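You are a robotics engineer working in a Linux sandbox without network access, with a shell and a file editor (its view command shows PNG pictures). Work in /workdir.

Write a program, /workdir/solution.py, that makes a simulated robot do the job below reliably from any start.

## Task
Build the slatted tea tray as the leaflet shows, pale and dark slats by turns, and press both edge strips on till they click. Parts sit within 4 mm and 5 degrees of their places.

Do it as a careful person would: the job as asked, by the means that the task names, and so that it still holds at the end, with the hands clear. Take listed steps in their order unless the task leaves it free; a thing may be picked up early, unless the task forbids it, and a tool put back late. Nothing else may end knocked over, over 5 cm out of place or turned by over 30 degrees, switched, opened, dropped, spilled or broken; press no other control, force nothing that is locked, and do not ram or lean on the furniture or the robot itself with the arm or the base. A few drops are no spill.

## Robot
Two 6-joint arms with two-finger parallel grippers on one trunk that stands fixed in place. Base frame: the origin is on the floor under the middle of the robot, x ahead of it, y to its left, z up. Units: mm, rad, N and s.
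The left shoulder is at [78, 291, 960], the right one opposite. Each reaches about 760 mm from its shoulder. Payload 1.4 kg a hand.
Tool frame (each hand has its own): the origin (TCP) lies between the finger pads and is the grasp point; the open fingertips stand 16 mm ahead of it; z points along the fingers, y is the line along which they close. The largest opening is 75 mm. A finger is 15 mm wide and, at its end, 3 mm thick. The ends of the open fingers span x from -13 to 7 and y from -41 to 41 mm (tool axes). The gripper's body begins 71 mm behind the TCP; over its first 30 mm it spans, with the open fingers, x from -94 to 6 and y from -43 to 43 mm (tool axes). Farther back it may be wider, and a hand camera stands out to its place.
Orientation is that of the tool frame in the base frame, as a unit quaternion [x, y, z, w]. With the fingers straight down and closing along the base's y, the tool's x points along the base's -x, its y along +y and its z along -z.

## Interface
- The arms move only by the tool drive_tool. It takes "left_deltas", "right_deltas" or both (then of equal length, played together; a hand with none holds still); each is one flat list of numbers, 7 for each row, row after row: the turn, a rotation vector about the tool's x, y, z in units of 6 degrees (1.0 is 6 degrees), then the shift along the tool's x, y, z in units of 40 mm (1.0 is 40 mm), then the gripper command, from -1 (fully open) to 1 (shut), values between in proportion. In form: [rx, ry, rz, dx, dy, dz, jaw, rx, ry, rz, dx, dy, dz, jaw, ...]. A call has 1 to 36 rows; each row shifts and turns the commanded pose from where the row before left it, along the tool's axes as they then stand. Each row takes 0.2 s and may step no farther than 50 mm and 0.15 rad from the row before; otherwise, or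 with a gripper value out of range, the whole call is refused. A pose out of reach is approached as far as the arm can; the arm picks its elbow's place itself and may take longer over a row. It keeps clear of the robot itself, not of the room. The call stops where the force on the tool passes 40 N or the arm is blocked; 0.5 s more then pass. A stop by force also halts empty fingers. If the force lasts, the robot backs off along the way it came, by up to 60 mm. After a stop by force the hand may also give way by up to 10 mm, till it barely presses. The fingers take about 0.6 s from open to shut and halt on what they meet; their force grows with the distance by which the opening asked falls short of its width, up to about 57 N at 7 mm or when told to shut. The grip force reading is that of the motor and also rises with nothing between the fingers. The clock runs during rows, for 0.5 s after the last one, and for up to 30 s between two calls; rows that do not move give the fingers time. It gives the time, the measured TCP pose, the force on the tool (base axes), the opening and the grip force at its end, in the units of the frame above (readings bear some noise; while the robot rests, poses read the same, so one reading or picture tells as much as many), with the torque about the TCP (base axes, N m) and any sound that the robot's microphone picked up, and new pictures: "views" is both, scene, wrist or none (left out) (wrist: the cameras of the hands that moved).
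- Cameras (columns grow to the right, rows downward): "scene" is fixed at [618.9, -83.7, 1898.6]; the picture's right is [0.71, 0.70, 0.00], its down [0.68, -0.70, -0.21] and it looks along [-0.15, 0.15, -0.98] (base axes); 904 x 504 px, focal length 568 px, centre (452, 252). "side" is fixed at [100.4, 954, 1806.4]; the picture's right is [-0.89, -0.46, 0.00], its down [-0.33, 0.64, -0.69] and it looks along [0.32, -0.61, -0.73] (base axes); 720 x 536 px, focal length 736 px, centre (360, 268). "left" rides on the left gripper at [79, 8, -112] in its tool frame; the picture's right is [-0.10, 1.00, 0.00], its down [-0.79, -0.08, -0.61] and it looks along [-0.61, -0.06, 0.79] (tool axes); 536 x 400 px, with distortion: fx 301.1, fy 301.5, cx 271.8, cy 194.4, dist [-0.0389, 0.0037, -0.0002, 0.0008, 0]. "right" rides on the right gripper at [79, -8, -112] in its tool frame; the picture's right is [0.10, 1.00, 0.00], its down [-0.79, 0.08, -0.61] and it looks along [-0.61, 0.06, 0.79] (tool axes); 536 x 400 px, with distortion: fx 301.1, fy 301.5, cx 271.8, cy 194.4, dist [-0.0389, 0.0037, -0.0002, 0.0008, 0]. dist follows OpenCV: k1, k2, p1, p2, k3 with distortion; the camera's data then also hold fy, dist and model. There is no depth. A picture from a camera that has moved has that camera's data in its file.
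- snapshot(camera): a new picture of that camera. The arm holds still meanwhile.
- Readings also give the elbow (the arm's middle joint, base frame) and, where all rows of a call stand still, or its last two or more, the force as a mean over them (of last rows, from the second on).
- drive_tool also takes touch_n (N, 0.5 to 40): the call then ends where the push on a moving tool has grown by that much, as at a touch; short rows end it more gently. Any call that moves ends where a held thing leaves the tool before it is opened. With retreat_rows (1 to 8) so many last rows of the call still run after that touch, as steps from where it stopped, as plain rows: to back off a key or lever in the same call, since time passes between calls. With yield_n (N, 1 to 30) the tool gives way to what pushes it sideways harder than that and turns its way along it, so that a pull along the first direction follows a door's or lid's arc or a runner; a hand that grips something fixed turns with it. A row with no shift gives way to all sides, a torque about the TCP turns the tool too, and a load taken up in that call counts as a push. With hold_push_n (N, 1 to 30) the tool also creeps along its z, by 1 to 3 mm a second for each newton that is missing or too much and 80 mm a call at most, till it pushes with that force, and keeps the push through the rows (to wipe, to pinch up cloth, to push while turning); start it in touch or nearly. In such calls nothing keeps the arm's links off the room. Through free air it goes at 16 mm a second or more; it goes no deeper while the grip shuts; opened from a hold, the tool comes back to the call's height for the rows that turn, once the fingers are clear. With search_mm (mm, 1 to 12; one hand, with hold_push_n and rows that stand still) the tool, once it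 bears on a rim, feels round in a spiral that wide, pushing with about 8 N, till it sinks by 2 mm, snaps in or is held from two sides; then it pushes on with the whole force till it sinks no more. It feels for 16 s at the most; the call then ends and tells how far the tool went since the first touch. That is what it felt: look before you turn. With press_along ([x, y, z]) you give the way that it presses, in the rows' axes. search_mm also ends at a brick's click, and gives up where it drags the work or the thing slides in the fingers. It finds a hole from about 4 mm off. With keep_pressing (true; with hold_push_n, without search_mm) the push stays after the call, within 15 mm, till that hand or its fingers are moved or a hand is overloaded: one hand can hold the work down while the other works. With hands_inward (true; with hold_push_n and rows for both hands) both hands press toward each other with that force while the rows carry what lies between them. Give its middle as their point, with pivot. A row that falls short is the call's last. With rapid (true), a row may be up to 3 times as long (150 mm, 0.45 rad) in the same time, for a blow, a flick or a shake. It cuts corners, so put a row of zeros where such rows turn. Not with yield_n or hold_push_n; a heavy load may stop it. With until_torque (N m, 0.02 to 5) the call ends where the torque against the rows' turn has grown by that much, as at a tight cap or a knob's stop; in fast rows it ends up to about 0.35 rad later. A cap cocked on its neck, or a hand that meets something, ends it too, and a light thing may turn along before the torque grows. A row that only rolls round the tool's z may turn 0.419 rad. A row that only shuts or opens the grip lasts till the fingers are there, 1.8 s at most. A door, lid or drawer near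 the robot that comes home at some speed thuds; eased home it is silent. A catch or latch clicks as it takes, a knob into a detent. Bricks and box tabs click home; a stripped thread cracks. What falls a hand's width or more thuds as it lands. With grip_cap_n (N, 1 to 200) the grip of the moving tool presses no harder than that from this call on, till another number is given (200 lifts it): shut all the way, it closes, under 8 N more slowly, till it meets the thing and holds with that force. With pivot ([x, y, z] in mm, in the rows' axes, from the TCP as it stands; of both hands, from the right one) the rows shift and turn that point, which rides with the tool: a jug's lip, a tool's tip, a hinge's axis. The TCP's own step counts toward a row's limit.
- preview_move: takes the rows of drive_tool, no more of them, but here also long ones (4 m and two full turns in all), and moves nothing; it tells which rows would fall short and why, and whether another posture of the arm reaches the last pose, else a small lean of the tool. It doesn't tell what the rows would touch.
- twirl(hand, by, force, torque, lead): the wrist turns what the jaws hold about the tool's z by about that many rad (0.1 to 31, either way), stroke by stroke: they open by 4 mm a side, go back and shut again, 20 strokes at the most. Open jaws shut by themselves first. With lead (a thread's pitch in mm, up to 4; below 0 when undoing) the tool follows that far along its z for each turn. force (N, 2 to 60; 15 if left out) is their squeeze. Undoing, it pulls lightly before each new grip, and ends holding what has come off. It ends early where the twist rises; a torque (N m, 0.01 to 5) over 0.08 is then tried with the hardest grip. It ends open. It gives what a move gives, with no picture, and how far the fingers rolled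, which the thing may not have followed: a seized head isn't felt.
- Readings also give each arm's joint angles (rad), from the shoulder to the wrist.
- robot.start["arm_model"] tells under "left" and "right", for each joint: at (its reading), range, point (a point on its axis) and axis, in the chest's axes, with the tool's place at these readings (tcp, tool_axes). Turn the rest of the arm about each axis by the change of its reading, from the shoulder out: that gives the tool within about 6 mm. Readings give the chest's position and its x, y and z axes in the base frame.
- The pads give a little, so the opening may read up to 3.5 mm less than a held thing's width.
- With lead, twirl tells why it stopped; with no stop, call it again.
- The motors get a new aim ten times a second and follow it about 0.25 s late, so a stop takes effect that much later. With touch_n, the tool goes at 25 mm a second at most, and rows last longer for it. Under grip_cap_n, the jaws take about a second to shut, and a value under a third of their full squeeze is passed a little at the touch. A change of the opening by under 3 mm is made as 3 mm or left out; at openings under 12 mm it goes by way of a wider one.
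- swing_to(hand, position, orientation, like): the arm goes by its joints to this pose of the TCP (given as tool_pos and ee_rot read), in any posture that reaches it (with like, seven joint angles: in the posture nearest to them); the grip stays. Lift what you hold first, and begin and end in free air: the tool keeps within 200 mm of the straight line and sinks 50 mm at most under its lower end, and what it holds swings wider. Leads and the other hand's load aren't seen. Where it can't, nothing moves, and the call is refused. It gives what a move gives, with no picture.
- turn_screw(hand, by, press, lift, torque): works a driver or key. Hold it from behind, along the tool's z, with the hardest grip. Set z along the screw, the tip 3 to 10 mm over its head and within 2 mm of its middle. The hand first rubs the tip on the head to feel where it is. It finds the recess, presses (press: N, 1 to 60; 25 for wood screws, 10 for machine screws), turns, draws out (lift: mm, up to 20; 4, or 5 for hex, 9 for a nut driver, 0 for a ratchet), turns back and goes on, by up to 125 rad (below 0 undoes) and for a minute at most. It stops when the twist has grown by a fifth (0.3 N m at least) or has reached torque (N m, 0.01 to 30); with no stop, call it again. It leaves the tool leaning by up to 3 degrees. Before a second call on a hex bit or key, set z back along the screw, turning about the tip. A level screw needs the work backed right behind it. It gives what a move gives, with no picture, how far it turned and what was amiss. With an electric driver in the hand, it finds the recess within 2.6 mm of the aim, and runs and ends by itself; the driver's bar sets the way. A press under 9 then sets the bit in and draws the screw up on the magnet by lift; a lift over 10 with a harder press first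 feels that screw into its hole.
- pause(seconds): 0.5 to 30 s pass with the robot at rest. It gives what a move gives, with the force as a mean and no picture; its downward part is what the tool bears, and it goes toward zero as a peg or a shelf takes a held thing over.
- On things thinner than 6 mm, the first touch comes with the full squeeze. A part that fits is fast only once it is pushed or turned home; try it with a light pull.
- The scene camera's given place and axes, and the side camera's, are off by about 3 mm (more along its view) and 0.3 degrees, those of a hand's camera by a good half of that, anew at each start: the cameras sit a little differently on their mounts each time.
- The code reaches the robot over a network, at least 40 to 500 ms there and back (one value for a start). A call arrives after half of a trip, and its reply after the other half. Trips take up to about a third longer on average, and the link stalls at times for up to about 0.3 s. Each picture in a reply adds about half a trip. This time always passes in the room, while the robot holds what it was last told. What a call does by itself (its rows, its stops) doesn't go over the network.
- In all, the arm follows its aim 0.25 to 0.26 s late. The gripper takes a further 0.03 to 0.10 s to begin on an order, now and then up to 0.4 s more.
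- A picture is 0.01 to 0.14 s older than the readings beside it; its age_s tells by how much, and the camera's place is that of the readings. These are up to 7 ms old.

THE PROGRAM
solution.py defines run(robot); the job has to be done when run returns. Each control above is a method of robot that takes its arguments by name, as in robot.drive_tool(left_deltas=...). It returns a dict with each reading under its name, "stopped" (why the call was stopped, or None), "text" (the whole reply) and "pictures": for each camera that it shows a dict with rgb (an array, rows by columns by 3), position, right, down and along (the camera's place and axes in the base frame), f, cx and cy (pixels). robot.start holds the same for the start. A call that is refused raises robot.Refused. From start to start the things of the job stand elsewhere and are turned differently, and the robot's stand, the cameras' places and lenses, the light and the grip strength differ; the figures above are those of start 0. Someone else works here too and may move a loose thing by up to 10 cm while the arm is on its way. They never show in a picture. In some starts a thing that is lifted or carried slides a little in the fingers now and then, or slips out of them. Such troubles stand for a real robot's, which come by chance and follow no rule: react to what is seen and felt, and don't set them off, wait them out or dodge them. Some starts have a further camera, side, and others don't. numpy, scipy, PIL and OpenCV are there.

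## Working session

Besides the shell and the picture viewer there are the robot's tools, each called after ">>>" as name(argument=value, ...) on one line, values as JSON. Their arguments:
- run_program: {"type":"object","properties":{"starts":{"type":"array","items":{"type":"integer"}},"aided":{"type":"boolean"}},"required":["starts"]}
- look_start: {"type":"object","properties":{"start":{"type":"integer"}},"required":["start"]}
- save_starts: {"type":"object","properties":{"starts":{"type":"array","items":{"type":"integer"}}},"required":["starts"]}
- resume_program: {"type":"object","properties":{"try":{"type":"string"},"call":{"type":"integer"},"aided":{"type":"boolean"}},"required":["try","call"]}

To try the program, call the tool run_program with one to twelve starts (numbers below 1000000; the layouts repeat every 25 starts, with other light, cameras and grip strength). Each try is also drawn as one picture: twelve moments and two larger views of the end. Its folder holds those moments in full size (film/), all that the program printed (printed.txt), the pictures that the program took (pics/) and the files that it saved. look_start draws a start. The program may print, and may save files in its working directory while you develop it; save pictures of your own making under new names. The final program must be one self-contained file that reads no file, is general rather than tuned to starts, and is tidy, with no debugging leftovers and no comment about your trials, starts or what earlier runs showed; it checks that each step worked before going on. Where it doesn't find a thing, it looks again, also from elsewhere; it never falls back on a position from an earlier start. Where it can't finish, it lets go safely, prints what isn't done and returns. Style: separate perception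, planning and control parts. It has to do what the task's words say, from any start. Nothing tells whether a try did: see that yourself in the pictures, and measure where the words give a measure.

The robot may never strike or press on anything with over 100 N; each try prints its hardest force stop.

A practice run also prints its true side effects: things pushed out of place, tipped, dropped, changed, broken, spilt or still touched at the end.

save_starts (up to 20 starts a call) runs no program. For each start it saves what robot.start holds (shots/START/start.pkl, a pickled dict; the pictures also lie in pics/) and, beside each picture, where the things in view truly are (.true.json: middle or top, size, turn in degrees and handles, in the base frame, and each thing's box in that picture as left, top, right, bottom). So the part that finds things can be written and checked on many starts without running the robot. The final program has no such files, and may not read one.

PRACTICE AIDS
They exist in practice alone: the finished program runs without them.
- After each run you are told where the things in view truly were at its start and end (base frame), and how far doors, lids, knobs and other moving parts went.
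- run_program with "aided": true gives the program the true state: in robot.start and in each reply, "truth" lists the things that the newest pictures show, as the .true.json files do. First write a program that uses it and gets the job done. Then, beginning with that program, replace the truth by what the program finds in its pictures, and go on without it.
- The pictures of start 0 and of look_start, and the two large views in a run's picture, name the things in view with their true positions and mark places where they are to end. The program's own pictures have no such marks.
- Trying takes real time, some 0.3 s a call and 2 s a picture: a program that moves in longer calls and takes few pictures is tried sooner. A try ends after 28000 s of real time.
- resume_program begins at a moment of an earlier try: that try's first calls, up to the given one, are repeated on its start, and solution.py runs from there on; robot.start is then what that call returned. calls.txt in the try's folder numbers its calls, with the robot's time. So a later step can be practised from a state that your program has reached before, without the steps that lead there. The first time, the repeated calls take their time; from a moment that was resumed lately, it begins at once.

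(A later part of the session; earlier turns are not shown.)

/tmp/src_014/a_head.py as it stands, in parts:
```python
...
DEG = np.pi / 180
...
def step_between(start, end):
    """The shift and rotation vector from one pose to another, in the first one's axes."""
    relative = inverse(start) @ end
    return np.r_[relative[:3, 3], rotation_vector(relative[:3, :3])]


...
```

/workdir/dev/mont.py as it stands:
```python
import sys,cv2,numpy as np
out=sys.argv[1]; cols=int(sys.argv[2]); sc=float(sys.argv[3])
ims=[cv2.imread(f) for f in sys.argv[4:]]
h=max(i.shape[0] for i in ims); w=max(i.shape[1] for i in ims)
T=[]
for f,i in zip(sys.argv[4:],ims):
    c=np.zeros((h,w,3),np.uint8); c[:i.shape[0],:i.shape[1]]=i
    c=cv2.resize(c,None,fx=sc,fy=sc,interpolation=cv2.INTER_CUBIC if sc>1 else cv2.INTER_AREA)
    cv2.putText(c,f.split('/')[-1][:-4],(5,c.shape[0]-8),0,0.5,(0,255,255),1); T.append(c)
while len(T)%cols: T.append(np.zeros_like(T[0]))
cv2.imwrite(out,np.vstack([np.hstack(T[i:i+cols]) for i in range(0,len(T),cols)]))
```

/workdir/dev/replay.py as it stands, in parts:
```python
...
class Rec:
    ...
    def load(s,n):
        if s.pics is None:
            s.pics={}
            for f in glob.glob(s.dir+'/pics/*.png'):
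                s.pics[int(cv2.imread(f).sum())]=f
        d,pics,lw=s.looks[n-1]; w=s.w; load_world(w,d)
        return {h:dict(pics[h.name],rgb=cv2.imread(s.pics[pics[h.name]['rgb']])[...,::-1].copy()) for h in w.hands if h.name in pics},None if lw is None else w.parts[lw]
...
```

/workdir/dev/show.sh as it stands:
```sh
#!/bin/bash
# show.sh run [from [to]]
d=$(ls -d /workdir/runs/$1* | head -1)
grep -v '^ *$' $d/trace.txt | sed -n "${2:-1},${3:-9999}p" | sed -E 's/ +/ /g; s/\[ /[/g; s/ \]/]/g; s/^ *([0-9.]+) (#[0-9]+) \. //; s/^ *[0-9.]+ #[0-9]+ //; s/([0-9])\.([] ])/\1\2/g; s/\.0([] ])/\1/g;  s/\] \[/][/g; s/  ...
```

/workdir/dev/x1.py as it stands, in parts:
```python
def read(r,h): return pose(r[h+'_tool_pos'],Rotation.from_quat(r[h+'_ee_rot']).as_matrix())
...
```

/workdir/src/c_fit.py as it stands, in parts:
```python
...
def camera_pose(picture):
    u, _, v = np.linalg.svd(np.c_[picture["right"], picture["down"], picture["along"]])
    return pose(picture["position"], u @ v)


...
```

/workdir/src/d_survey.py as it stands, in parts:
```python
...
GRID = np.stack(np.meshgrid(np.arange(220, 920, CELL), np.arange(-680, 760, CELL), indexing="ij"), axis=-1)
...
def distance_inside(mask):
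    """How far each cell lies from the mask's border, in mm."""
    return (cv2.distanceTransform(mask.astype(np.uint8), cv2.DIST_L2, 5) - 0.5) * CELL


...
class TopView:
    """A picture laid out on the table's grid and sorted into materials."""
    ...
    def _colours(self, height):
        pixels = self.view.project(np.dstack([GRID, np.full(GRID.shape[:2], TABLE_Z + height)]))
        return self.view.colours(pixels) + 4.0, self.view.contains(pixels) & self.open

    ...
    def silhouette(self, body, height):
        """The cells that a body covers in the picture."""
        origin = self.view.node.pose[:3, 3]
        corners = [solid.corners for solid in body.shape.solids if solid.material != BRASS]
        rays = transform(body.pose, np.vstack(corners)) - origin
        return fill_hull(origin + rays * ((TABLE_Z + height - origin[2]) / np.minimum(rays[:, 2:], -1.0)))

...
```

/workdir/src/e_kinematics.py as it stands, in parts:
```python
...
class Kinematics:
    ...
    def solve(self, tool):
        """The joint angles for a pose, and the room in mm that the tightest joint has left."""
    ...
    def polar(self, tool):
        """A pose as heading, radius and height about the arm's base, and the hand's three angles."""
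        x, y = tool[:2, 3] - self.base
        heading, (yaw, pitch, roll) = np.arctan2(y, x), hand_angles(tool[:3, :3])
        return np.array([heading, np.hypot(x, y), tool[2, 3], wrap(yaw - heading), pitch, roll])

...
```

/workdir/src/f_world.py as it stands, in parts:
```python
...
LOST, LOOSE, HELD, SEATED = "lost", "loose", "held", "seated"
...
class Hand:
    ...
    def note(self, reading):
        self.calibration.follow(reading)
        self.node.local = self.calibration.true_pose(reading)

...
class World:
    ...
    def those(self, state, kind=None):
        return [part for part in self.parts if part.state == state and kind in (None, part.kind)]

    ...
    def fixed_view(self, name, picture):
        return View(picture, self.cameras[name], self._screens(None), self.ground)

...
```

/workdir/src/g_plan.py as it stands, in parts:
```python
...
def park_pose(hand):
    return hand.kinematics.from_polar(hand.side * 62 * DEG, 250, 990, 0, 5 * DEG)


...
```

View /tmp/m.jpg

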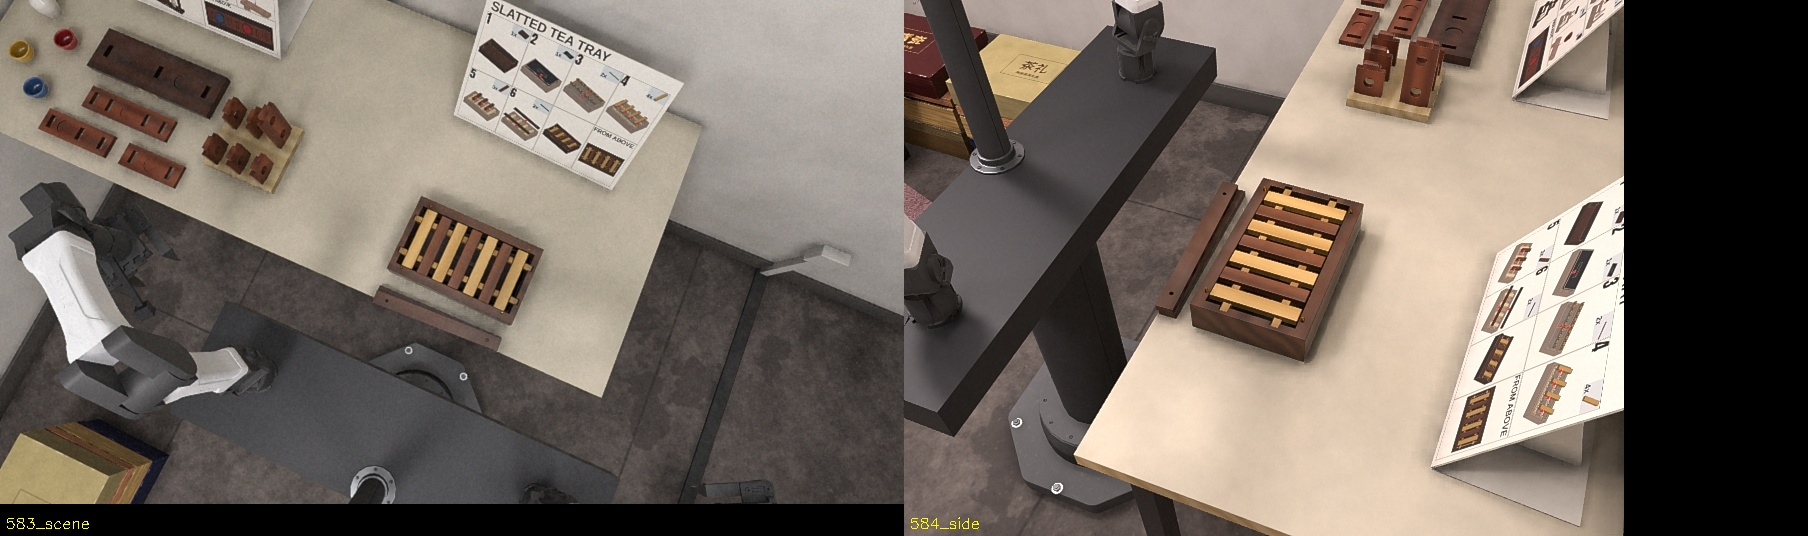

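```bash
cd /workdir; cat > /tmp/t1.py <<'EOF'
exec(open('/workdir/dev/replay.py').read().split("if __name__")[0])
import json
r=Rec('017_start12'); pics,lw=r.load(90); w=r.w
for h in w.hands: h.note(park_pose(h))
def pic(name):
    j=json.load(open(r.dir+'/pics/'+name+'.json')); j=j.get('camera',j)
    return dict(j,rgb=cv2.imread(r.dir+'/pics/'+name+'.png')[...,::-1].copy())
print(open(r.dir+'/pics/584_side.json').read()[:600])
for cam,name in (('scene','583_scene'),('side','584_side')):
    p=dict(r.start['pictures'][cam],rgb=cv2.imread(r.dir+'/pics/'+name+'.png')[...,::-1].copy())
    v=w.fixed_view(cam,p); top=TopView(v)
    print(step_between(camera_pose(p),v.node.local))
    im=np.zeros(GRID.shape[:2]+(3,),np.uint8)
    im[:]=np.clip(top._colours(0)[0][...,::-1],0,255)
    im2=im.copy(); im2[top.bare]=(0,255,0)
    for q in w.those(LOOSE):
        s=top.silhouette(q,0); print(q.kind.name,distance_inside(s&top.bare).max())
        im2[s&top.bare]=(0,0,255)
    cv2.imwrite('/tmp/%s.png'%cam,np.vstack([im,im2]))
EOF
python3 /tmp/t1.py; python3 dev/mont.py /tmp/m.jpg 2 2 /tmp/scene.png /tmp/side.png
```

```text
{"position": [691.1, -702.8, 1628.3], "right": [0.9352, 0.354, 0.0], "down": [0.2661, -0.7031, -0.6594], "along": [-0.2334, 0.6167, -0.7518], "f": 712.1, "cx": 360.0, "cy": 268.0, "age_s": 0.115}
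[ 0.  -0.3 -2.5  0.  -0.  -0. ]
frame 1.5
edge strip 2.6999998
edge strip 1.5
[0. 0. 0. 0. 0. 0.]
frame 5.0906997
edge strip 7.5
edge strip 6.8999996
```

View /tmp/m.jpg

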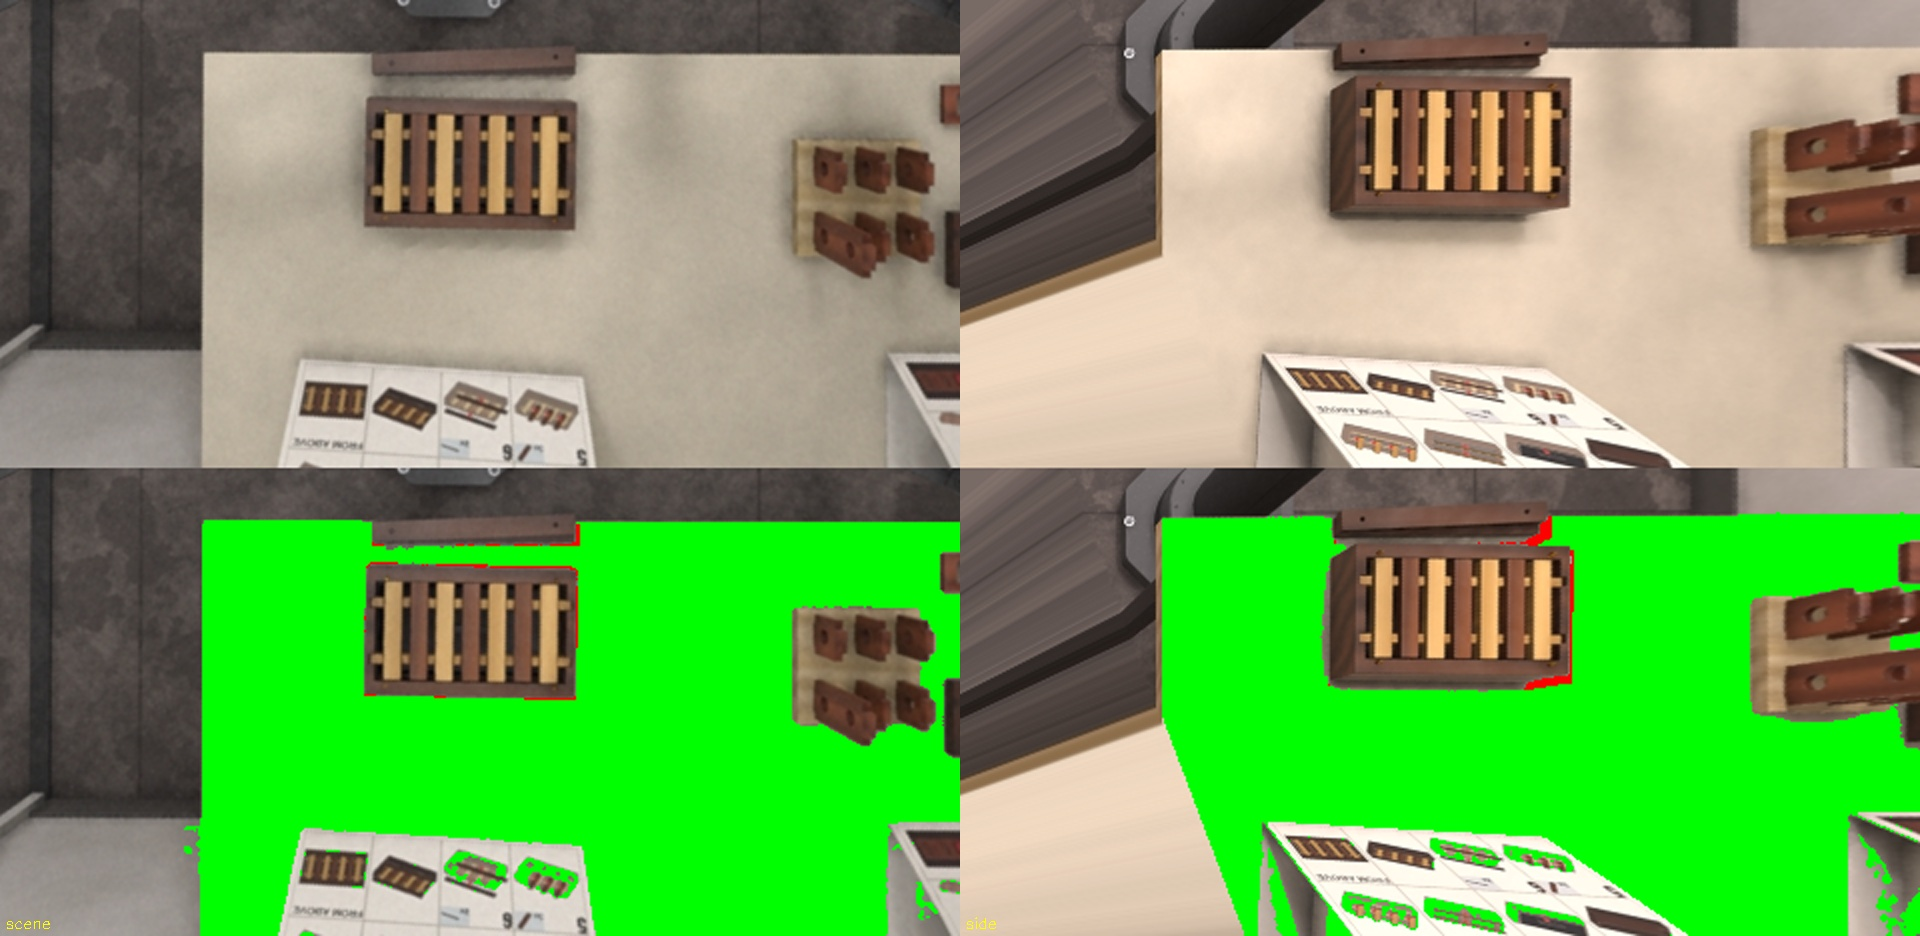

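```bash
cd /workdir; for r in 017_start12 017_start2 017_start5; do n=$(dev/show.sh $r | grep -n "slipped out" | cut -d: -f1); for k in $n; do dev/show.sh $r $((k-3)) $((k+5)); echo; done; done; grep -h -i "left the tool\|slip" runs/017*/calls.txt | head; head -c 1500 runs/017_start12*/calls.txt; ls runs/017_start12*
```

```text
l [575 402 760.9]e[1.9 2.1 4.6][0.1 -0.7 0.5]F[0.3 -0.1 0.9] o28.2 
l [575 401.6 760.6]e[1.9 1.9 4.3][-0.1 -0.7 0.2]F[-1.3 0.5 1.3] o11.4 
r [311.3 -207.6 929.9]e[0.7 0.8 -0.2][0.4 -0.1 0.1]F[-0.8 -0.6 -1] o75 
MISHAP left arm: the drip pan slipped out
recover
l [571.4 401 820.6]e[-0.1 1.2 0.5][0 0 0]F[-0.9 0.1 -1.6] o0 
l [570.3 401.3 838]e[-1.3 0.7 -5.3][-0 0.5 0]F[-1.4 -1.5 -0.8] o0 
r [312.1 -207.1 930.3]e[0.8 0.6 0.3][0.5 -0.2 0.1]F[2.8 0.9 1.6] o75 
r [312.6 -205.7 930.5]e[0.3 1.8 0.2][0.3 -0.1 0.2]F[-3 -1.8 -1.9] o75 

r [318.2 30.3 773.6]e[2.2 2.6 3.7][0.5 -0.3 0.2]F[0.5 -0.8 0.6] o48 
r [317.8 30.2 773.3]e[1.8 2.5 3.5][0.7 -0.4 0.2]F[0 0.3 0.7] o29.1 
l [236.3 258.9 929.1]e[2.1 1.3 -1.1][-0.2 -0.3 -0.2]F[2.5 0.5 -0.2] o75 
MISHAP right arm: the edge strip slipped out
recover
l [237.7 260.1 928.6]e[1.5 2 -0.7][-0.3 -0.1 -0.1]F[0.1 -2.4 1.2] o75 
l [239.2 261.6 927.7]e[1.4 1.5 -0.9][0.2 0 -0.1]F[-1.4 -2.4 0.1] o75 
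r [316.6 29.7 841.5]e[0 0 0.1][0 0 0]F[0.3 0 0.4] o0 
r [316.1 29 841.7]e[-0.5 -0.7 -1.5][-0.2 0.1 0]F[-0.5 -0.9 -0.7] o0 

l [479.1 324.9 757]e[1.9 -0.6 4.6][-0 -0.5 -0.1]F[3.5 0 -0.9] o29.6 
l [479.7 324.3 756.7]e[2.6 -1.6 4.3][-0.2 -0.1 -0.1]F[-2.8 -0.1 -0.1] o11.2 
r [284.1 -153.7 928.9]e[1.7 0.7 -1.1][0 -0.1 0.1]F[1.8 -0.5 -0.2] o75.2 
MISHAP left arm: the bearer slipped out
recover
l [476.3 324 833]e[0.1 0 0.1][0 0 0]F[0.5 -0.2 -0.8] o0 
l [474.6 324 839]e[-1.7 0.1 -4][-0 0.6 0]F[0 0 -2] o0 
r [284.9 -153.3 927.7]e[0.8 0.4 -1.2][-0.1 0.1 -0]F[-1.3 -0.6 0.2] o75.2 
r [285.4 -153.2 926.4]e[0.6 -0 -1.3][0 0 0]F[-1.6 -0.5 0] o75.2 

l [488.2 500.3 760.3]e[0.4 -0.8 4.5][-0.1 0 -0.3]F[2 0.8 3.3] o27.8 
l [488.2 501 760.4]e[0.4 -0.1 4.6][-0 0 -0.2]F[-0.4 -0.3 2.2] o11.5 
r [312 -101.6 929.6]e[-0.2 -1.2 -0.4][-0.2 0.3 -0.6]F[1.3 0.9 0.8] o74.9 
MISHAP left arm: the drip pan slipped out
recover
l [486.8 499.9 838.2]e[0 -0.1 0.1][0 0 0]F[-1.1 -0.1 -0.5] o0 
l [485.9 499.1 839.5]e[-0.9 -0.8 -3.7][-0.2 0.4 -0.1]F[-1.6 -0.3 -0.5] o0 
r [311.9 -102.2 929.4]e[0.1 -0.8 -0.3][-0.1 0.1 -0.4]F[1.6 0.3 -0.1] o74.9 
r [311.4 -103.6 928.9]e[-0.4 -1.4 -0.6][-0.3 0.2 -0.5]F[-1.4 -1.3 -1.2] o74.9 

1 7.2 s drive_tool
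2 10.8 s drive_tool
3 10.9 s snapshot
4 22.9 s drive_tool
5 23.0 s snapshot
6 28.5 s drive_tool
7 28.6 s snapshot
8 28.8 s snapshot
9 34.0 s drive_tool
10 34.1 s snapshot
11 39.8 s drive_tool
12 47.0 s drive_tool
13 47.1 s snapshot
14 52.7 s drive_tool
15 52.8 s snapshot
16 58.0 s drive_tool
17 58.1 s snapshot
18 64.2 s drive_tool
19 72.1 s drive_tool
20 72.2 s snapshot
21 72.4 s snapshot
22 75.0 s drive_tool
23 75.1 s snapshot
24 76.2 s drive_tool
25 77.6 s drive_tool
26 78.8 s drive_tool
27 79.7 s drive_tool
28 81.1 s drive_tool
29 84.3 s drive_tool
30 84.4 s snapshot
31 84.5 s snapshot
32 87.1 s drive_tool
33 88.5 s drive_tool
34 89.9 s drive_tool
35 91.9 s drive_tool
36 92.0 s snapshot
37 92.2 s snapshot
38 92.3 s snapshot
39 100.6 s drive_tool
40 101.8 s drive_tool
41 109.7 s drive_tool
42 110.5 s drive_tool
43 110.6 s snapshot
44 113.2 s drive_tool
45 113.3 s snapshot
46 114.4 s drive_tool
47 115.8 s drive_tool
48 116.6 s drive_tool
49 117.8 s drive_tool
50 118.7 s drive_tool
51 120.1 s drive_tool
52 123.5 s drive_tool
53 123.6 s snapshot
54 125.9 s drive_tool
55 127.3 s drive_tool
56 128.7 s drive_tool
57 130.5 s drive_tool
58 130.6 s snapshot
59 139.0 s drive_tool
60 140.2 s drive_tool
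61 147.8 s drive_tool
62 147.9 s snapshot
63 148.1 s snapshot
64 149.2 s drive_tool
65 150.0 s drive_tool
66 150.8 s drive_tool
67 151.7 s drive_tool
68 159.3 s drive_tool
69 159.4 s snapshot
70 168.9 s drive_tool
71 169.0 s snapshot
72 171.3 s drive_tool
73 172.2 s dcalls.txt
film
film.png
look001.jpg
look002.jpg
look003.jpg
look004.jpg
look005.jpg
look006.jpg
look007.jpg
look008.jpg
look009.jpg
look010.jpg
look011.jpg
look012.jpg
look013.jpg
look014.jpg
look015.jpg
look016.jpg
look017.jpg
look018.jpg
look019.jpg
look020.jpg
look021.jpg
look022.jpg
look023.jpg
look024.jpg
look025.jpg
look026.jpg
look027.jpg
look028.jpg
look029.jpg
look030.jpg
look031.jpg
look032.jpg
look033.jpg
look034.jpg
look035.jpg
look036.jpg
look037.jpg
look038.jpg
look039.jpg
look040.jpg
look041.jpg
look042.jpg
look043.jpg
look044.jpg
look045.jpg
look046.jpg
look047.jpg
look048.jpg
look049.jpg
look050.jpg
look051.jpg
look052.jpg
look053.jpg
look054.jpg
look055.jpg
look056.jpg
look057.jpg
look058.jpg
look059.jpg
look060.jpg
look061.jpg
look062.jpg
look063.jpg
look064.jpg
look065.jpg
look066.jpg
look067.jpg
look068.jpg
look069.jpg
look070.jpg
look071.jpg
look072.jpg
look073.jpg
look074.jpg
look075.jpg
look076.jpg
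look077.jpg
look078.jpg
look079.jpg
look080.jpg
look081.jpg
look082.jpg
look083.jpg
look084.jpg
look085.jpg
look086.jpg
look087.jpg
look088.jpg
look089.jpg
look090.jpg
look091.jpg
look092.jpg
look093.jpg
look094.jpg
look095.jpg
look096.jpg
look097.jpg
look098.jpg
look099.jpg
look100.jpg
look101.jpg
look102.jpg
look103.jpg
look104.jpg
look105.jpg
look106.jpg
look107.jpg
look108.jpg
look109.jpg
look110.jpg
look111.jpg
look112.jpg
look113.jpg
look114.jpg
looks.pkl
pics
printed.txt
solution.py
trace.txt
```

```bash
cd /workdir; cat runs/017_start20*/trace.txt | head -40; cat > /tmp/t2.py <<'EOF'
exec(open('/workdir/dev/replay.py').read().split("if __name__")[0])
for s in range(25):
    st=pickle.load(open('/workdir/shots/%d/start.pkl'%s,'rb')); w=World(st)
    out=[]
    for h in w.hands:
        k=h.kinematics; p=k.polar(h.reading); out.append('%s room %.0f'%(np.r_[p[0]/DEG,p[1:3],p[3:]/DEG],k.solve(h.reading)[1]))
    print(s,'side' in st['pictures'],*out)
EOF
python3 /tmp/t2.py
```

```text
   0.0 #0  survey
   7.4 #1   . l [178.1 521.6 989.9] e [ 0.8  1.2 -0.1] [-0.2  0.2 -0.1] F [1.6 1.1 1.1] o74.9 
   7.4 #1   MISHAP the right arm cannot reach
   7.4 #1  Traceback (most recent call last):
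  File "solution.py", line 2241, in run
    try: _run(_Robot(robot))
         ~~~~^^^^^^^^^^^^^^^
  File "solution.py", line 2115, in run
    Job(robot).do()
    ~~~~~~~~~~~~~^^
  File "solution.py", line 2095, in do
    self.worker.survey()
    ~~~~~~~~~~~~~~~~~~^^
  File "solution.py", line 2165, in g
    try: r=f(self,*a,**k)
           ~^^^^^^^^^^^^^
  File "solution.py", line 1782, in survey
    self.park(hand)
    ~~~~~~~~~^^^^^^
  File "solution.py", line 1759, in park
    self.go(hand, park_pose(hand))
    ~~~~~~~^^^^^^^^^^^^^^^^^^^^^^^
  File "solution.py", line 1756, in go
    self.arms[hand].travel(tool)
    ~~~~~~~~~~~~~~~~~~~~~~^^^^^^
  File "solution.py", line 1673, in travel
    commands += [self._reachable(kinematics.from_polar(*(start + share * (end - start)))) for share in eased(count)]
                 ~~~~~~~~~~~~~~~^^^^^^^^^^^^^^^^^^^^^^^^^^^^^^^^^^^^^^^^^^^^^^^^^^^^^^^^^
  File "solution.py", line 1635, in _reachable
    raise Mishap(f"the {self.hand.name} arm cannot reach")
<run_path>.Mishap: the right arm cannot reach

0 True [-30.7 270.  976.1  30.5   0.2   0. ] room 13 [ -33.6  258.3 1007.4   33.3    0.1   -0.7] room 1
1 True [-36.8 318.2 975.8  36.6  -0.1  -0.3] room 9 [-45.2 260.  974.1  45.1   0.   -0.9] room 15
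2 True [-36.2 312.2 975.8  36.   -0.2  -0.3] room 9 [-36.7 260.8 974.1  36.6  -0.1  -0.7] room 14
3 True [-18.3 290.4 976.   18.3   0.2  -0.3] room 11 [-35.4 260.9 975.1  35.3  -0.1  -0.8] room 14
4 True [-31.6 276.4 977.1  31.6  -0.   -0.3] room 12 [-30.4 259.8 993.8  30.2   0.1  -0.8] room 7
5 True [-13.6 262.6 975.6  13.6   0.3   0.1] room 13 [-30.5 259.4 973.3  30.5  -0.5  -0.3] room 14
6 True [-38.2 330.1 976.4  38.    0.1  -0.3] room 7 [-40.6 259.6 975.   40.6  -0.   -0.7] room 14
7 True [ -48.6  309.6 1002.9   48.5   -0.1    0.7] room -2 [ 16.3 276.1 975.5 -16.3  -0.2   0.3] room 12
8 True [ -46.3  286.2 1009.2   46.1    0.2    0.1] room -1 [ -40.9  261.3 1005.7   40.8    0.1   -0.9] room 3
9 True [-38.3 330.3 976.3  37.9   0.   -0.3] room 7 [  29.1  256.7 1007.8  -29.1   -0.     0.3] room 1
10 True [-33.6 292.1 976.3  33.5   0.1  -0.6] room 12 [-41.1 260.9 974.6  40.9   0.   -0.8] room 15
11 True [-36.1 314.5 976.9  35.9   0.3   0.1] room 9 [-40.9 259.7 975.3  40.7   0.   -0.7] room 14
12 True [-34.1 294.5 975.7  33.7  -0.2  -0.2] room 11 [-41.8 260.5 975.1  41.6  -0.2  -0.9] room 14
13 True [-37.7 324.9 976.1  37.5  -0.1  -0.3] room 8 [ -46.4  260.  1003.4   46.1    0.1   -0.7] room 3
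14 True [  35.6  257.6 1014.4  -35.4    0.1    0.7] room -1 [ 18.7 291.3 977.  -18.7   0.1   0.3] room 11
15 True [-33.8 291.9 975.2  33.4  -0.2  -0.1] room 11 [  30.5  268.8 1016.5  -30.5    0.2    0.3] room -3
16 True [ -48.2  307.4 1004.5   48.     0.5    0. ] room -1 [-42.4 259.7 975.   42.2  -0.1  -0.9] room 14
17 True [-51.  331.6 976.4  50.8  -0.3   0.8] room 6 [ 11.1 247.2 976.9 -10.9   0.2   0.3] room 14
18 True [-15.4 272.9 975.2  15.4   0.1  -0.1] room 13 [-28.2 259.4 975.   28.1   0.1  -0.7] room 14
19 True [-30.9 272.7 975.3  30.9   0.1   0.2] room 13 [-36.8 261.7 975.1  36.6   0.1  -0.8] room 14
20 True [-35.5 309.3 975.8  35.2   0.2   0.1] room 10 [  33.7  291.9 1014.5  -33.5   -0.2    0.1] room -5
21 True [ -45.1  268.8 1021.8   44.9   -0.1   -0.3] room -5 [-39.9 258.4 974.3  39.8  -0.2  -0.6] room 14
22 True [ -45.3  275.3 1023.5   45.2   -0.     0.5] room -7 [  30.8  270.8 1020.8  -30.8    0.1    0.3] room -5
23 True [-32.9 285.  976.9  32.6  -0.1  -0.3] room 11 [ -35.2  258.4 1017.6   35.1    0.5   -0.9] room -2
24 True [-16.3 278.7 975.7  16.3   0.2   0.2] room 12 [ -31.   259.1 1000.8   30.8    0.2   -0.8] room 4
```

```bash
cd /workdir; dev/show.sh 017_start3 380 412; echo; dev/show.sh 017_start5 440 520
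```

```text
r [452.2 95.6 802.9]e[1.8 1.4 9.5][-0.1 -0.7 0.2]F[0.1 1 1.8] o22.8 [0.1 0.1 -1.6 0.1 0 1]
LOOK 75 ok r[-0.4 -0.2 -0.4][-0 -0.1 -0] l[-0 -0 0][-0 0 0] grip[-0.7 0.1 -0.4][-0.2 0.9 0] off[-0.4 0.1 -0.6 -0.4 -0.2 -0] M93/95 fr92 be73 pa74 da93
r [452.3 95.4 803.6]e[1.7 1.4 4.4][-0.1 -0.7 0.2]F[-2.8 -3.2 -0.2] o22.8 [-0.6 -0.1 -0.2 -0.6 -0.1 0.3]
r [452 94.6 803.1]e[1.5 0.6 3.9][-0.2 -0.6 0.2]F[-2.3 -3.2 0.1] o31.8 
r [450.6 93.1 838.6]e[0.2 0.8 -2][-0.3 0.2 0]F[-1.8 -2.3 -1.4] o31.8 
LOOK 76 ok r[-0.1 -0.3 0.4][-0 -0 0.1] l[0 -0.1 -0.1][0 0 -0] seat[-1.1 0.1 -0.2 -1.1 -0.3 -0.3] M89/86 fr93 be69
hook dark slat(736.3 -151.9 739.9|70.5)
push right [739.7 -184.2 756.7][93.2 4.2 -39.8] by [-79.8 5 -0] c2.6
r [737.7 -182.7 847.1]e[2.3 1.6 5.3][0.4 -0.4 -0.4]F[8.5 2.2 1.1] o0 
LOOK 77 ok r[-0.7 -3.1 -1.2][0.5 -0.6 0.1] M99/98 
push right [739.3 -184.3 756.7][93.2 4.2 -39.8] by [-79.8 5.3 -0] c2.6
r [740.2 -183 793.4]e[0.9 1.6 1.9][0.4 -0.1 -0.2]F[-6.8 -1.2 0.1] o0 
LOOK 78 ok r[0.8 3.4 1.1][-0 -0.1 0.1] M100/100 
push right [740.3 -183.9 756.7][-73.8 4.2 39.8] by [-79.8 5.3 -0] c2.6
MISHAP right arm: stopped in row 2 (right hand): the force on the tool passed its limit at 40 N (the readings are from after the stop); the commanded pose is now the measured one
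recover
l [310 333.2 932.5]e[0.3 1.4 0.5][0.5 0.2 -0]F[-1.2 -0.2 -1.8] o75 
l [310.3 334.8 932.8]e[0.3 1.7 0.3][0.5 -0.1 0.2]F[-2.3 -1.9 -2.8] o75 
r [723.3 -183.5 769.5]e[4.5 0.8 6.3][0.2 -1.3 -0.1]F[11.1 1.9 0.3] o0 
r [699.7 -185.7 806.1]e[-16.9 -0.9 -38][-0.8 5.9 0.3]F[-14.4 -1.6 -2.1] o0 
survey
l [180.4 521.4 992.3]e[2.6 0.5 2.6][0.7 0.1 -0.5]F[1.3 1 0.3] o75 
r [181.1 -523.2 991.4]e[3.8 -2.3 1.4][-0.4 -1.1 0.1]F[1.6 -1.9 0.9] o0 
SURVEY frame(454.9 95.4 740.3|-90.3) seated edge strip(317.4 106.3 740.0|-89.9) edge strip(319.2 104.2 752.1|-90.0) seated seated seated seated seated seated dark slat(737.1 -151.4 739.9|70.1) seated seated
hook dark slat(737.1 -151.4 739.9|70.1)
push right [740.3 -183.9 756.7][-73.8 4.2 39.8] by [-79.8 5.3 -0] c2.6
r [738.7 -189.2 846.2]e[1.7 -1.7 4.7][-0.4 -0.5 0.3]F[7.1 0.6 0.6] o0 
LOOK 79 ok r[2.6 -2.1 0.2][0.2 0.2 0.2] M99/100 
push right [740.4 -184.2 756.1][92.8 4.6 -42.8] by [-79.8 5.1 -0] c2.7
r [740.1 -185.9 789.4]e[0.5 -2.6 -0.5][-0.3 0.1 -0.5]F[3.5 0.7 -1.6] o0 
LOOK 80 ok r[0.8 -0.7 0.7][0 -0 -0.1] M99/100 
push right [740.6 -184 756.7][93.2 4.2 -39.8] by [-79.8 5.2 -0] c2.6
r [742.3 -186.1 781.8]e[1.6 -2.5 6.5][-0.4 -0.5 -0.1]F[-12 -3 1.2] o0 

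hook dark slat(764.6 -131.5 739.9|-79.5)
push right [774 -130.4 752.9][94 7.9 -57.7] by [-127.2 -26.9 -0] c2.1
r [771.3 -133.4 837.7]e[-2.2 -6.4 -0.9][-0.2 0.1 -0.5]F[-17.7 -5 1.9] o0 
LOOK 81 ok r[0.6 -1.1 -1.1][0.2 0.1 -0.2] M95/77 
push right [774.2 -130.3 752.9][94 7.9 -57.7] by [-127.2 -26.7 -0] c2.2
r [772.8 -136.3 788.1]e[-1.4 -6.1 0][-0.4 0 -0.5]F[-6 -1.1 0.1] o0 
LOOK 82 ok r[0.5 0.1 -0.7][0 -0 0.1] M95/72 
push right [774.4 -130 752.9][94 7.9 -57.7] by [-127.2 -26.9 -0] c2.2
r [773 -137 771.7]e[-1.5 -7.2 0.3][-0.3 0 -0.6]F[-3.3 -1.7 1.4] o0 
r [774.6 -134.7 771.8]e[-1.5 -8.3 1.2][-0.4 0.1 -0.7]F[1.9 0.3 -1.2] o0 
r [775.6 -133.3 769.9]e[-0.4 -10.6 0.1][-0.3 0 -0.7]F[2.8 1.1 -1.8] o0 
r [775 -130.5 769.8]e[-0.3 -9.6 -0.7][-0.3 0.1 -0.6]F[-13.4 -4.8 3.3] o0 
r [777.8 -129.6 758.9]e[2.3 -9 8.5][0 -1 -0.6]F[-5.8 -2.4 2.2] o0 
r [650.7 -154.5 751.5]e[2.5 -7.1 2.1][-0.2 -1.1 -0.5]F[3.7 1 -1.1] o0 
r [654 -152.7 769]e[-3.4 -8.3 -7.3][-0.5 1 -0.6]F[0.8 -0.1 1.7] o0 
survey
l [177.9 520.6 988.5]e[0.6 0.1 -2.1][-0.3 0.4 -0.3]F[1.2 0 -1.2] o31.9 
r [174.4 -521.9 990.3]e[-4.6 -1.6 0.9][-0.5 0.3 -0.2]F[1.4 -1.3 0.9] o0 
SURVEY frame(457.9 134.8 740.3|89.7) seated edge strip(311.5 133.1 752.1|-90.3) edge strip(311.7 135.8 740.0|-90.3) seated seated seated seated seated seated dark slat(763.4 -130.3 740.0|-79.9) seated seated
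hook dark slat(763.4 -130.3 740.0|-79.9)
push right [772.8 -129.4 753][94.1 7.9 -57.7] by [-127.2 -26.6 0] c2.1
r [772.7 -141.8 840.8]e[-1 -9.7 1.9][-0 -0.3 -1.2]F[-0.7 -0.5 -0.1] o0 
LOOK 83 ok r[0.1 -0.2 -0.6][0 0.1 -0.1] M94/72 
push right [773.5 -129 753][94.1 7.9 -57.7] by [-127.2 -26.8 0] c2.2
r [771.5 -139.4 790.3]e[-1.9 -10.6 1.9][-0.2 0.3 -1]F[-3.5 -1.1 1.9] o0 
LOOK 84 ok r[-0.1 0.3 -0.6][-0 -0 0.1] M93/57 
push right [774.1 -129 753][94.1 7.9 -57.7] by [-127.2 -26.8 0] c2.2
r [773.5 -138.6 773.7]e[-0.6 -9.8 2.4][-0 0 -1.1]F[-0.5 -0.4 -0.5] o0 
r [773.2 -131.8 770.6]e[-1.4 -10.5 1.7][-0.1 -0.1 -1]F[4.1 0.6 -0.8] o0 
r [774.2 -129.1 770.5]e[-1.1 -10 1.4][-0.1 -0.4 -1.1]F[-9.6 -2.9 1.9] o0 
r [776.5 -128.3 759.1]e[1 -10 10.2][0.2 -1.2 -0.9]F[-1.5 0.1 2.6] o0 
r [650.1 -154.9 752.1]e[1.8 -8.8 4.1][0 -1.2 -0.6]F[1.5 0.9 -4.4] o0 
r [651.3 -152.5 767.6]e[-5.7 -8.4 -7.8][-0.5 0.9 -0.9]F[0 -0.5 -1.4] o0 
survey
r [173.4 -522.2 990.9]e[-5.4 -2.3 1.3][-0.3 0.5 -0.1]F[1.4 -1.7 1.1] o0 
SURVEY frame(457.9 134.8 740.3|89.7) seated edge strip(311.5 133.1 752.1|-90.3) edge strip(311.7 135.8 740.0|-90.3) seated seated seated seated seated seated dark slat(754.7 -131.9 740.0|-80.6) seated seated
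hook dark slat(754.7 -131.9 740.0|-80.6)
push right [764.6 -131.2 753.7][94.8 7.1 -54.7] by [-127.4 -25.9 0] c1.9
r [764.3 -145.4 842.3]e[-1.2 -11.5 2.8][-0.1 -0 -1.3]F[-5.3 -2 0.2] o0 
LOOK 85 ok r[0.1 -0.1 -0.4][0 0 -0] M93/69 
push right [765.1 -131 753.7][94.8 7.1 -54.7] by [-127.4 -25.9 0] c1.9
r [763.6 -131.6 784.8]e[-1.4 -0.5 -3.9][-0.3 0.3 0]F[-5.1 -2.4 1.9] o0 
LOOK 86 ok r[0.1 0.5 -0.5][-0.1 0 0.1] M92/31 
push right [765.6 -130.8 753.7][94.8 7.1 -54.7] by [-127.4 -26 -0] c1.9
r [763.2 -131.6 769]e[-2.3 -0.8 -2.9][-0.3 0.5 0]F[-4.5 -2.7 1.1] o0 
r [766.3 -129.5 771.8]e[-1.5 0.5 -2][-0.2 0.1 0.2]F[1.4 0.2 0.5] o0 
r [769.8 -128.3 757.9]e[1.8 1.5 4.5][0.1 -1 0.3]F[-6 -1.8 1] o0 
r [647.2 -153.7 760.5]e[6.4 1.9 8.1][-0.1 -2.2 0.6]F[3.2 0.7 0.1] o0 
r [651.2 -152 778]e[-3.7 -0.8 -9.8][-0.4 0.7 0.1]F[5.3 2 -3.6] o0 
survey
r [181.3 -522.6 989]e[3.3 -2.3 -0.7][-0.1 0.6 0.8]F[-0.1 1.6 -1.5] o0 
SURVEY frame(457.9 134.8 740.3|89.7) seated edge strip(311.5 133.1 752.1|-90.3) edge strip(311.7 135.8 740.0|-90.3) seated seated seated seated seated seated dark slat(642.8 -155.3 740.0|-79.9) seated seated
hook dark slat(642.8 -155.3 740.0|-79.9)
push right [659.6 -152.7 759.3][98.4 2 -21.9] by [-127.2 -27 -0] c0.3
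r [652.5 -158.1 834.8]e[-3.9 -1.7 -9][-0.3 1 -0.1]F[-9.7 -3.1 -2] o0 
LOOK 87 ok r[0.2 1.5 0.4][-0.1 0 -0.1] M100/100 fr100 da100*
push right [662.4 -153.2 759.3][98.3 2 -21.9] by [-127.2 -26.8 0] c0.3
r [661.1 -153.8 794.1]e[-1.4 -0.7 -0.5][-0 0.2 -0.1]F[-2.3 -2 1.4] o0 
LOOK 88 ok r[0.1 0.4 0.1][0 -0 0] M98/- fr93
push right [662.6 -153.1 759.3][-70.9 2 21.9] by [-127.2 -26.9 0] c0.3
MISHAP right arm: stopped in row 13 (right hand): the force on the tool passed its limit at 40 N (the readings are from after the stop); the commanded pose is now the measured one
recover
l [177.4 521 989]e[-0.5 0.5 0.5][-0.2 0.1 -0.3]F[-0.3 -2.3 -1.7] o31.9 
l [177.4 521 989]e[0 0 0][0.1 -0.1 0.1]F[-1.2 -0.5 -2.1] o31.9 
r [639.6 -156.3 769.9]e[-0.4 -0.1 1.9][0.1 -0.4 0.1]F[9.5 2.9 -0.1] o0 
r [630.7 -158 849.3]e[-1.1 -0.2 5.3][0.3 -0.7 -0.1]F[-8.2 -3 -1] o0 
survey
r [176.7 -524.1 987.3]e[-0.5 -3.3 -2.8][-0 -0.5 0.5]F[1.4 -1.5 0] o0 
SURVEY frame(457.9 135.1 740.3|89.9) seated edge strip(311.5 133.1 752.1|-90.3) edge strip(311.7 135.8 740.0|-90.3) seated seated seated seated seated seated dark slat(645.8 -155.7 740.0|-80.0) seated seated
hook dark slat(645.8 -155.7 740.0|-80.0)
push right [662.6 -153.1 759.3][98.3 2 -21.9] by [-127.2 -26.9 0] c0.3
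r [658.6 -159.9 850.4]e[1 -3 7.1][0.3 -1.1 -0.6]F[-14.9 -4.6 -0.7] o0 
LOOK 89 ok r[0.1 0 0.3][-0.1 -0 -0.2] M100/100 fr99
push right [662.3 -153.1 759.3][98.3 2 -21.9] by [-127.2 -27 0] c0.3
r [664.2 -153.9 804.5]e[1.9 -0.8 10.5][0.2 -1.3 -0.2]F[-0.1 -0.1 1.2] o0 
LOOK 90 ok r[-0.1 -0.3 0.4][0.1 -0.1 0] M100/- fr100
push right [662 -153.2 759.3][98.3 2 -21.9] by [-127.2 -27 0] c0.3
r [664.3 -154.2 787]e[2.3 -1.7 10][0.3 -1.2 -0.3]F[1.1 0.2 0.8] o0 
r [662.4 -154.4 777.5]e[2.2 -2 7.7][0.2 -0.9 -0.2]F[-13.7 -4.3 0.3] o0 
r [662.2 -154 757.5]e[2.1 -1.5 7.8][0.1 -0.7 -0.2]F[-5.6 -2.3 1.3] o0 
r [543.9 -177.9 758.2]e[10.9 1.4 9.4][0.5 -2.8 0.3]F[2.7 0.1 0.2] o0 
```

```bash
cd /workdir; dev/show.sh 017_start2 586 632; python3 dev/mont.py /tmp/m.jpg 2 1 runs/017_start2*/look102.jpg runs/017_start2*/look109.jpg runs/017_start2*/look110.jpg runs/017_start2*/look014.jpg
```

```text
carry_out edge strip(313.1 84.8 752.0|-90.3) left off-30 p10 open48 ->(392.2 78.9 800.9|-89.5) pl1 c0.0/0.7
r [178.7 -519.2 986.6]e[0.4 0.6 -3][-0 -0.3 0.6]F[0 1.3 -1] o74.8 
l [313.7 59.9 844.8]e[-0.1 1.8 1.3][0.3 0.1 0.5]F[1.4 -0.7 0.4] o47.6 
LOOK 102 ok l[-0.1 0.4 0.1][-0.1 0.1 0.1] M-/100 fr93 da74
MISHAP the edge strip is not where it was
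recover
l [311.5 60.8 844.9]e[-1.4 0.7 0.4][0.2 0.4 0]F[-3.9 3.8 -0.9] o47.6 
l [310.9 61.6 845]e[-0.6 0.8 0.2][0.2 0.1 0.1]F[0.7 -1.6 -1.4] o47.6 
r [178.9 -518.8 986]e[0.6 0.7 -0.6][0.1 -0.1 0.2]F[1.5 -0.5 1] o74.8 
r [178.4 -518.5 985.2]e[-0.4 0.3 -0.9][0.1 0.2 -0]F[1 -0.5 0.4] o74.8 
survey
l [177.5 519.6 992.5]e[-1 -0.5 2.3][-0.2 0.4 -0.2]F[-1.4 -2.4 -1.6] o47.6 
SURVEY frame(468.6 79.1 740.3|90.4) seated edge strip(314.5 83.4 740.0|-89.5) lost seated seated seated seated seated seated seated seated seated
SURVEY frame(468.6 79.1 740.3|90.4) seated edge strip(314.5 83.4 740.0|-89.5) lost seated seated seated seated seated seated seated seated seated
look_round
l [388.6 212.9 942.4]e[-1.6 2.2 2.2][0.3 0.4 0.4]F[-2.8 1.1 -0.1] o74.8 
LOOK 103 ok l[-0 -0.3 -0.8][-0.1 -0.1 -0.1] fr74 be69
SURVEY frame(468 79.2 740.3|90.5) seated edge strip(315.1 83.4 740.0|-90.0) lost seated seated seated seated seated seated seated seated seated
l [417.5 309.2 891.8]e[-2.6 1.4 2.2][0.2 0.2 0.3]F[-7.4 -1.7 -1.2] o74.8 
LOOK 104 ok l[-0.2 0.5 0.2][-0.1 0 -0.1] fr96 ed61
SURVEY frame(468.9 79.3 740.3|90.6) seated edge strip(314 83.5 740.0|-90.1) lost seated seated seated seated seated seated seated seated seated
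l [497 349.2 941.2]e[-3 0.4 1.3][0 0.3 -0.3]F[-6.6 -1.3 -1.4] o74.8 
LOOK 105 ok l[0.2 -0 0.2][0.1 0.1 -0] fr95
SURVEY frame(468.9 79.3 740.3|90.5) seated edge strip(314 83.5 740.0|-90.1) lost seated seated seated seated seated seated seated seated seated
l [177.8 522.5 993.6]e[0.3 1.6 3.7][-0.1 0.1 -0.2]F[0.6 1.7 -0.8] o74.8 
r [388.7 -52 940.1]e[-2.1 -0.3 -0.2][0 -0.2 0.1]F[-2.1 -2.6 -1.1] o74.8 
LOOK 106 ok r[0.4 -0.4 -0.4][0.1 -0 -0] fr74 ed70 be68 be68 pa62 pa68 pa66 da73
SURVEY frame(468 79.5 740.3|90.5) seated edge strip(315 83.5 740.0|-90.1) lost seated seated seated seated seated seated seated seated seated
r [417.5 -146.9 887]e[-1.8 2.3 -2.6][-0.3 -0.3 0.3]F[0.9 0.7 -0.6] o74.8 
LOOK 107 ok r[-0.5 -0.5 0.4][-0.1 -0.1 0.1] fr97 ed71 be73
SURVEY frame(469.1 79.4 740.3|90.4) seated edge strip(313.7 83.3 740.0|-90.3) lost seated seated seated seated seated seated seated seated seated
r [497.5 -185.8 940.6]e[-2.2 4.3 0.2][0.3 -0.3 0.8]F[-3.2 -1.1 -0.4] o74.8 
LOOK 108 ok r[0.3 0 0.4][0 -0 -0] fr96
SURVEY frame(469.1 79.4 740.3|90.4) seated edge strip(313.7 83.3 740.0|-90.3) lost seated seated seated seated seated seated seated seated seated
r [179.4 -520.6 988]e[2 0.1 -2.3][-0.4 -0.1 0.3]F[0.4 -1.5 -0.8] o74.8 
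carry_out edge strip(313.1 84.8 752.0|-90.3) left off-30 p10 open48 ->(393.1 79 800.9|-89.6) pl1 c0.0/0.6
l [312.8 60.7 847]e[-1.3 2.7 3.5][0.3 0.1 0.5]F[-0.6 0.9 0.5] o47.6 
LOOK 109 ok l[-0 0.5 0][-0.1 0.1 -0] M84/83 fr94 da72
l [314.1 58.3 794.1]e[-0 0.8 4.3][-0 -0.1 -0]F[-0.9 0 0.9] o47.6 
LOOK 110 ok l[-0.4 -0.2 0][-0.1 0.1 0.1] M88/96 fr93 da56
l [313.9 58.2 790.1]e[-1 1.6 4][0.2 -0.1 -0.1]F[0 0 0.6] o47.6 
l [314.4 57 774.5]e[-0.6 0.3 4.5][-0.1 -0.2 -0.1]F[0.1 0.1 1.5] o47.6 
l [313.8 57.6 773.7]e[-1.2 1 3.7][0.2 -0 0.1]F[1.3 0 0.5] o29.2 
r [247.2 -154.6 927.6]e[-0.9 0.5 -2.6][-0.4 -0.1 -0.1]F[0.8 -0.5 0.8] o74.8 
l [389.5 52.7 855.9]e[-2.7 2 1.4][0.1 0.4 0.3]F[-2.9 2.1 -0.6] o28.8 [-0.9 -4.1 28.4 -1 -3.6 36.4]
tool left [0 -0 0]
LOOK 111 ok l[0.2 -0.2 -0.3][0 0.1 -0.1] r[0.5 0.4 -1][0.1 0.1 0] grip[0.9 0.3 0.1][0 0.1 -0.7] off[-0.5 -3.7 29.3 -0.6 -5.6 36.4] M87/- fr89 ed87
```

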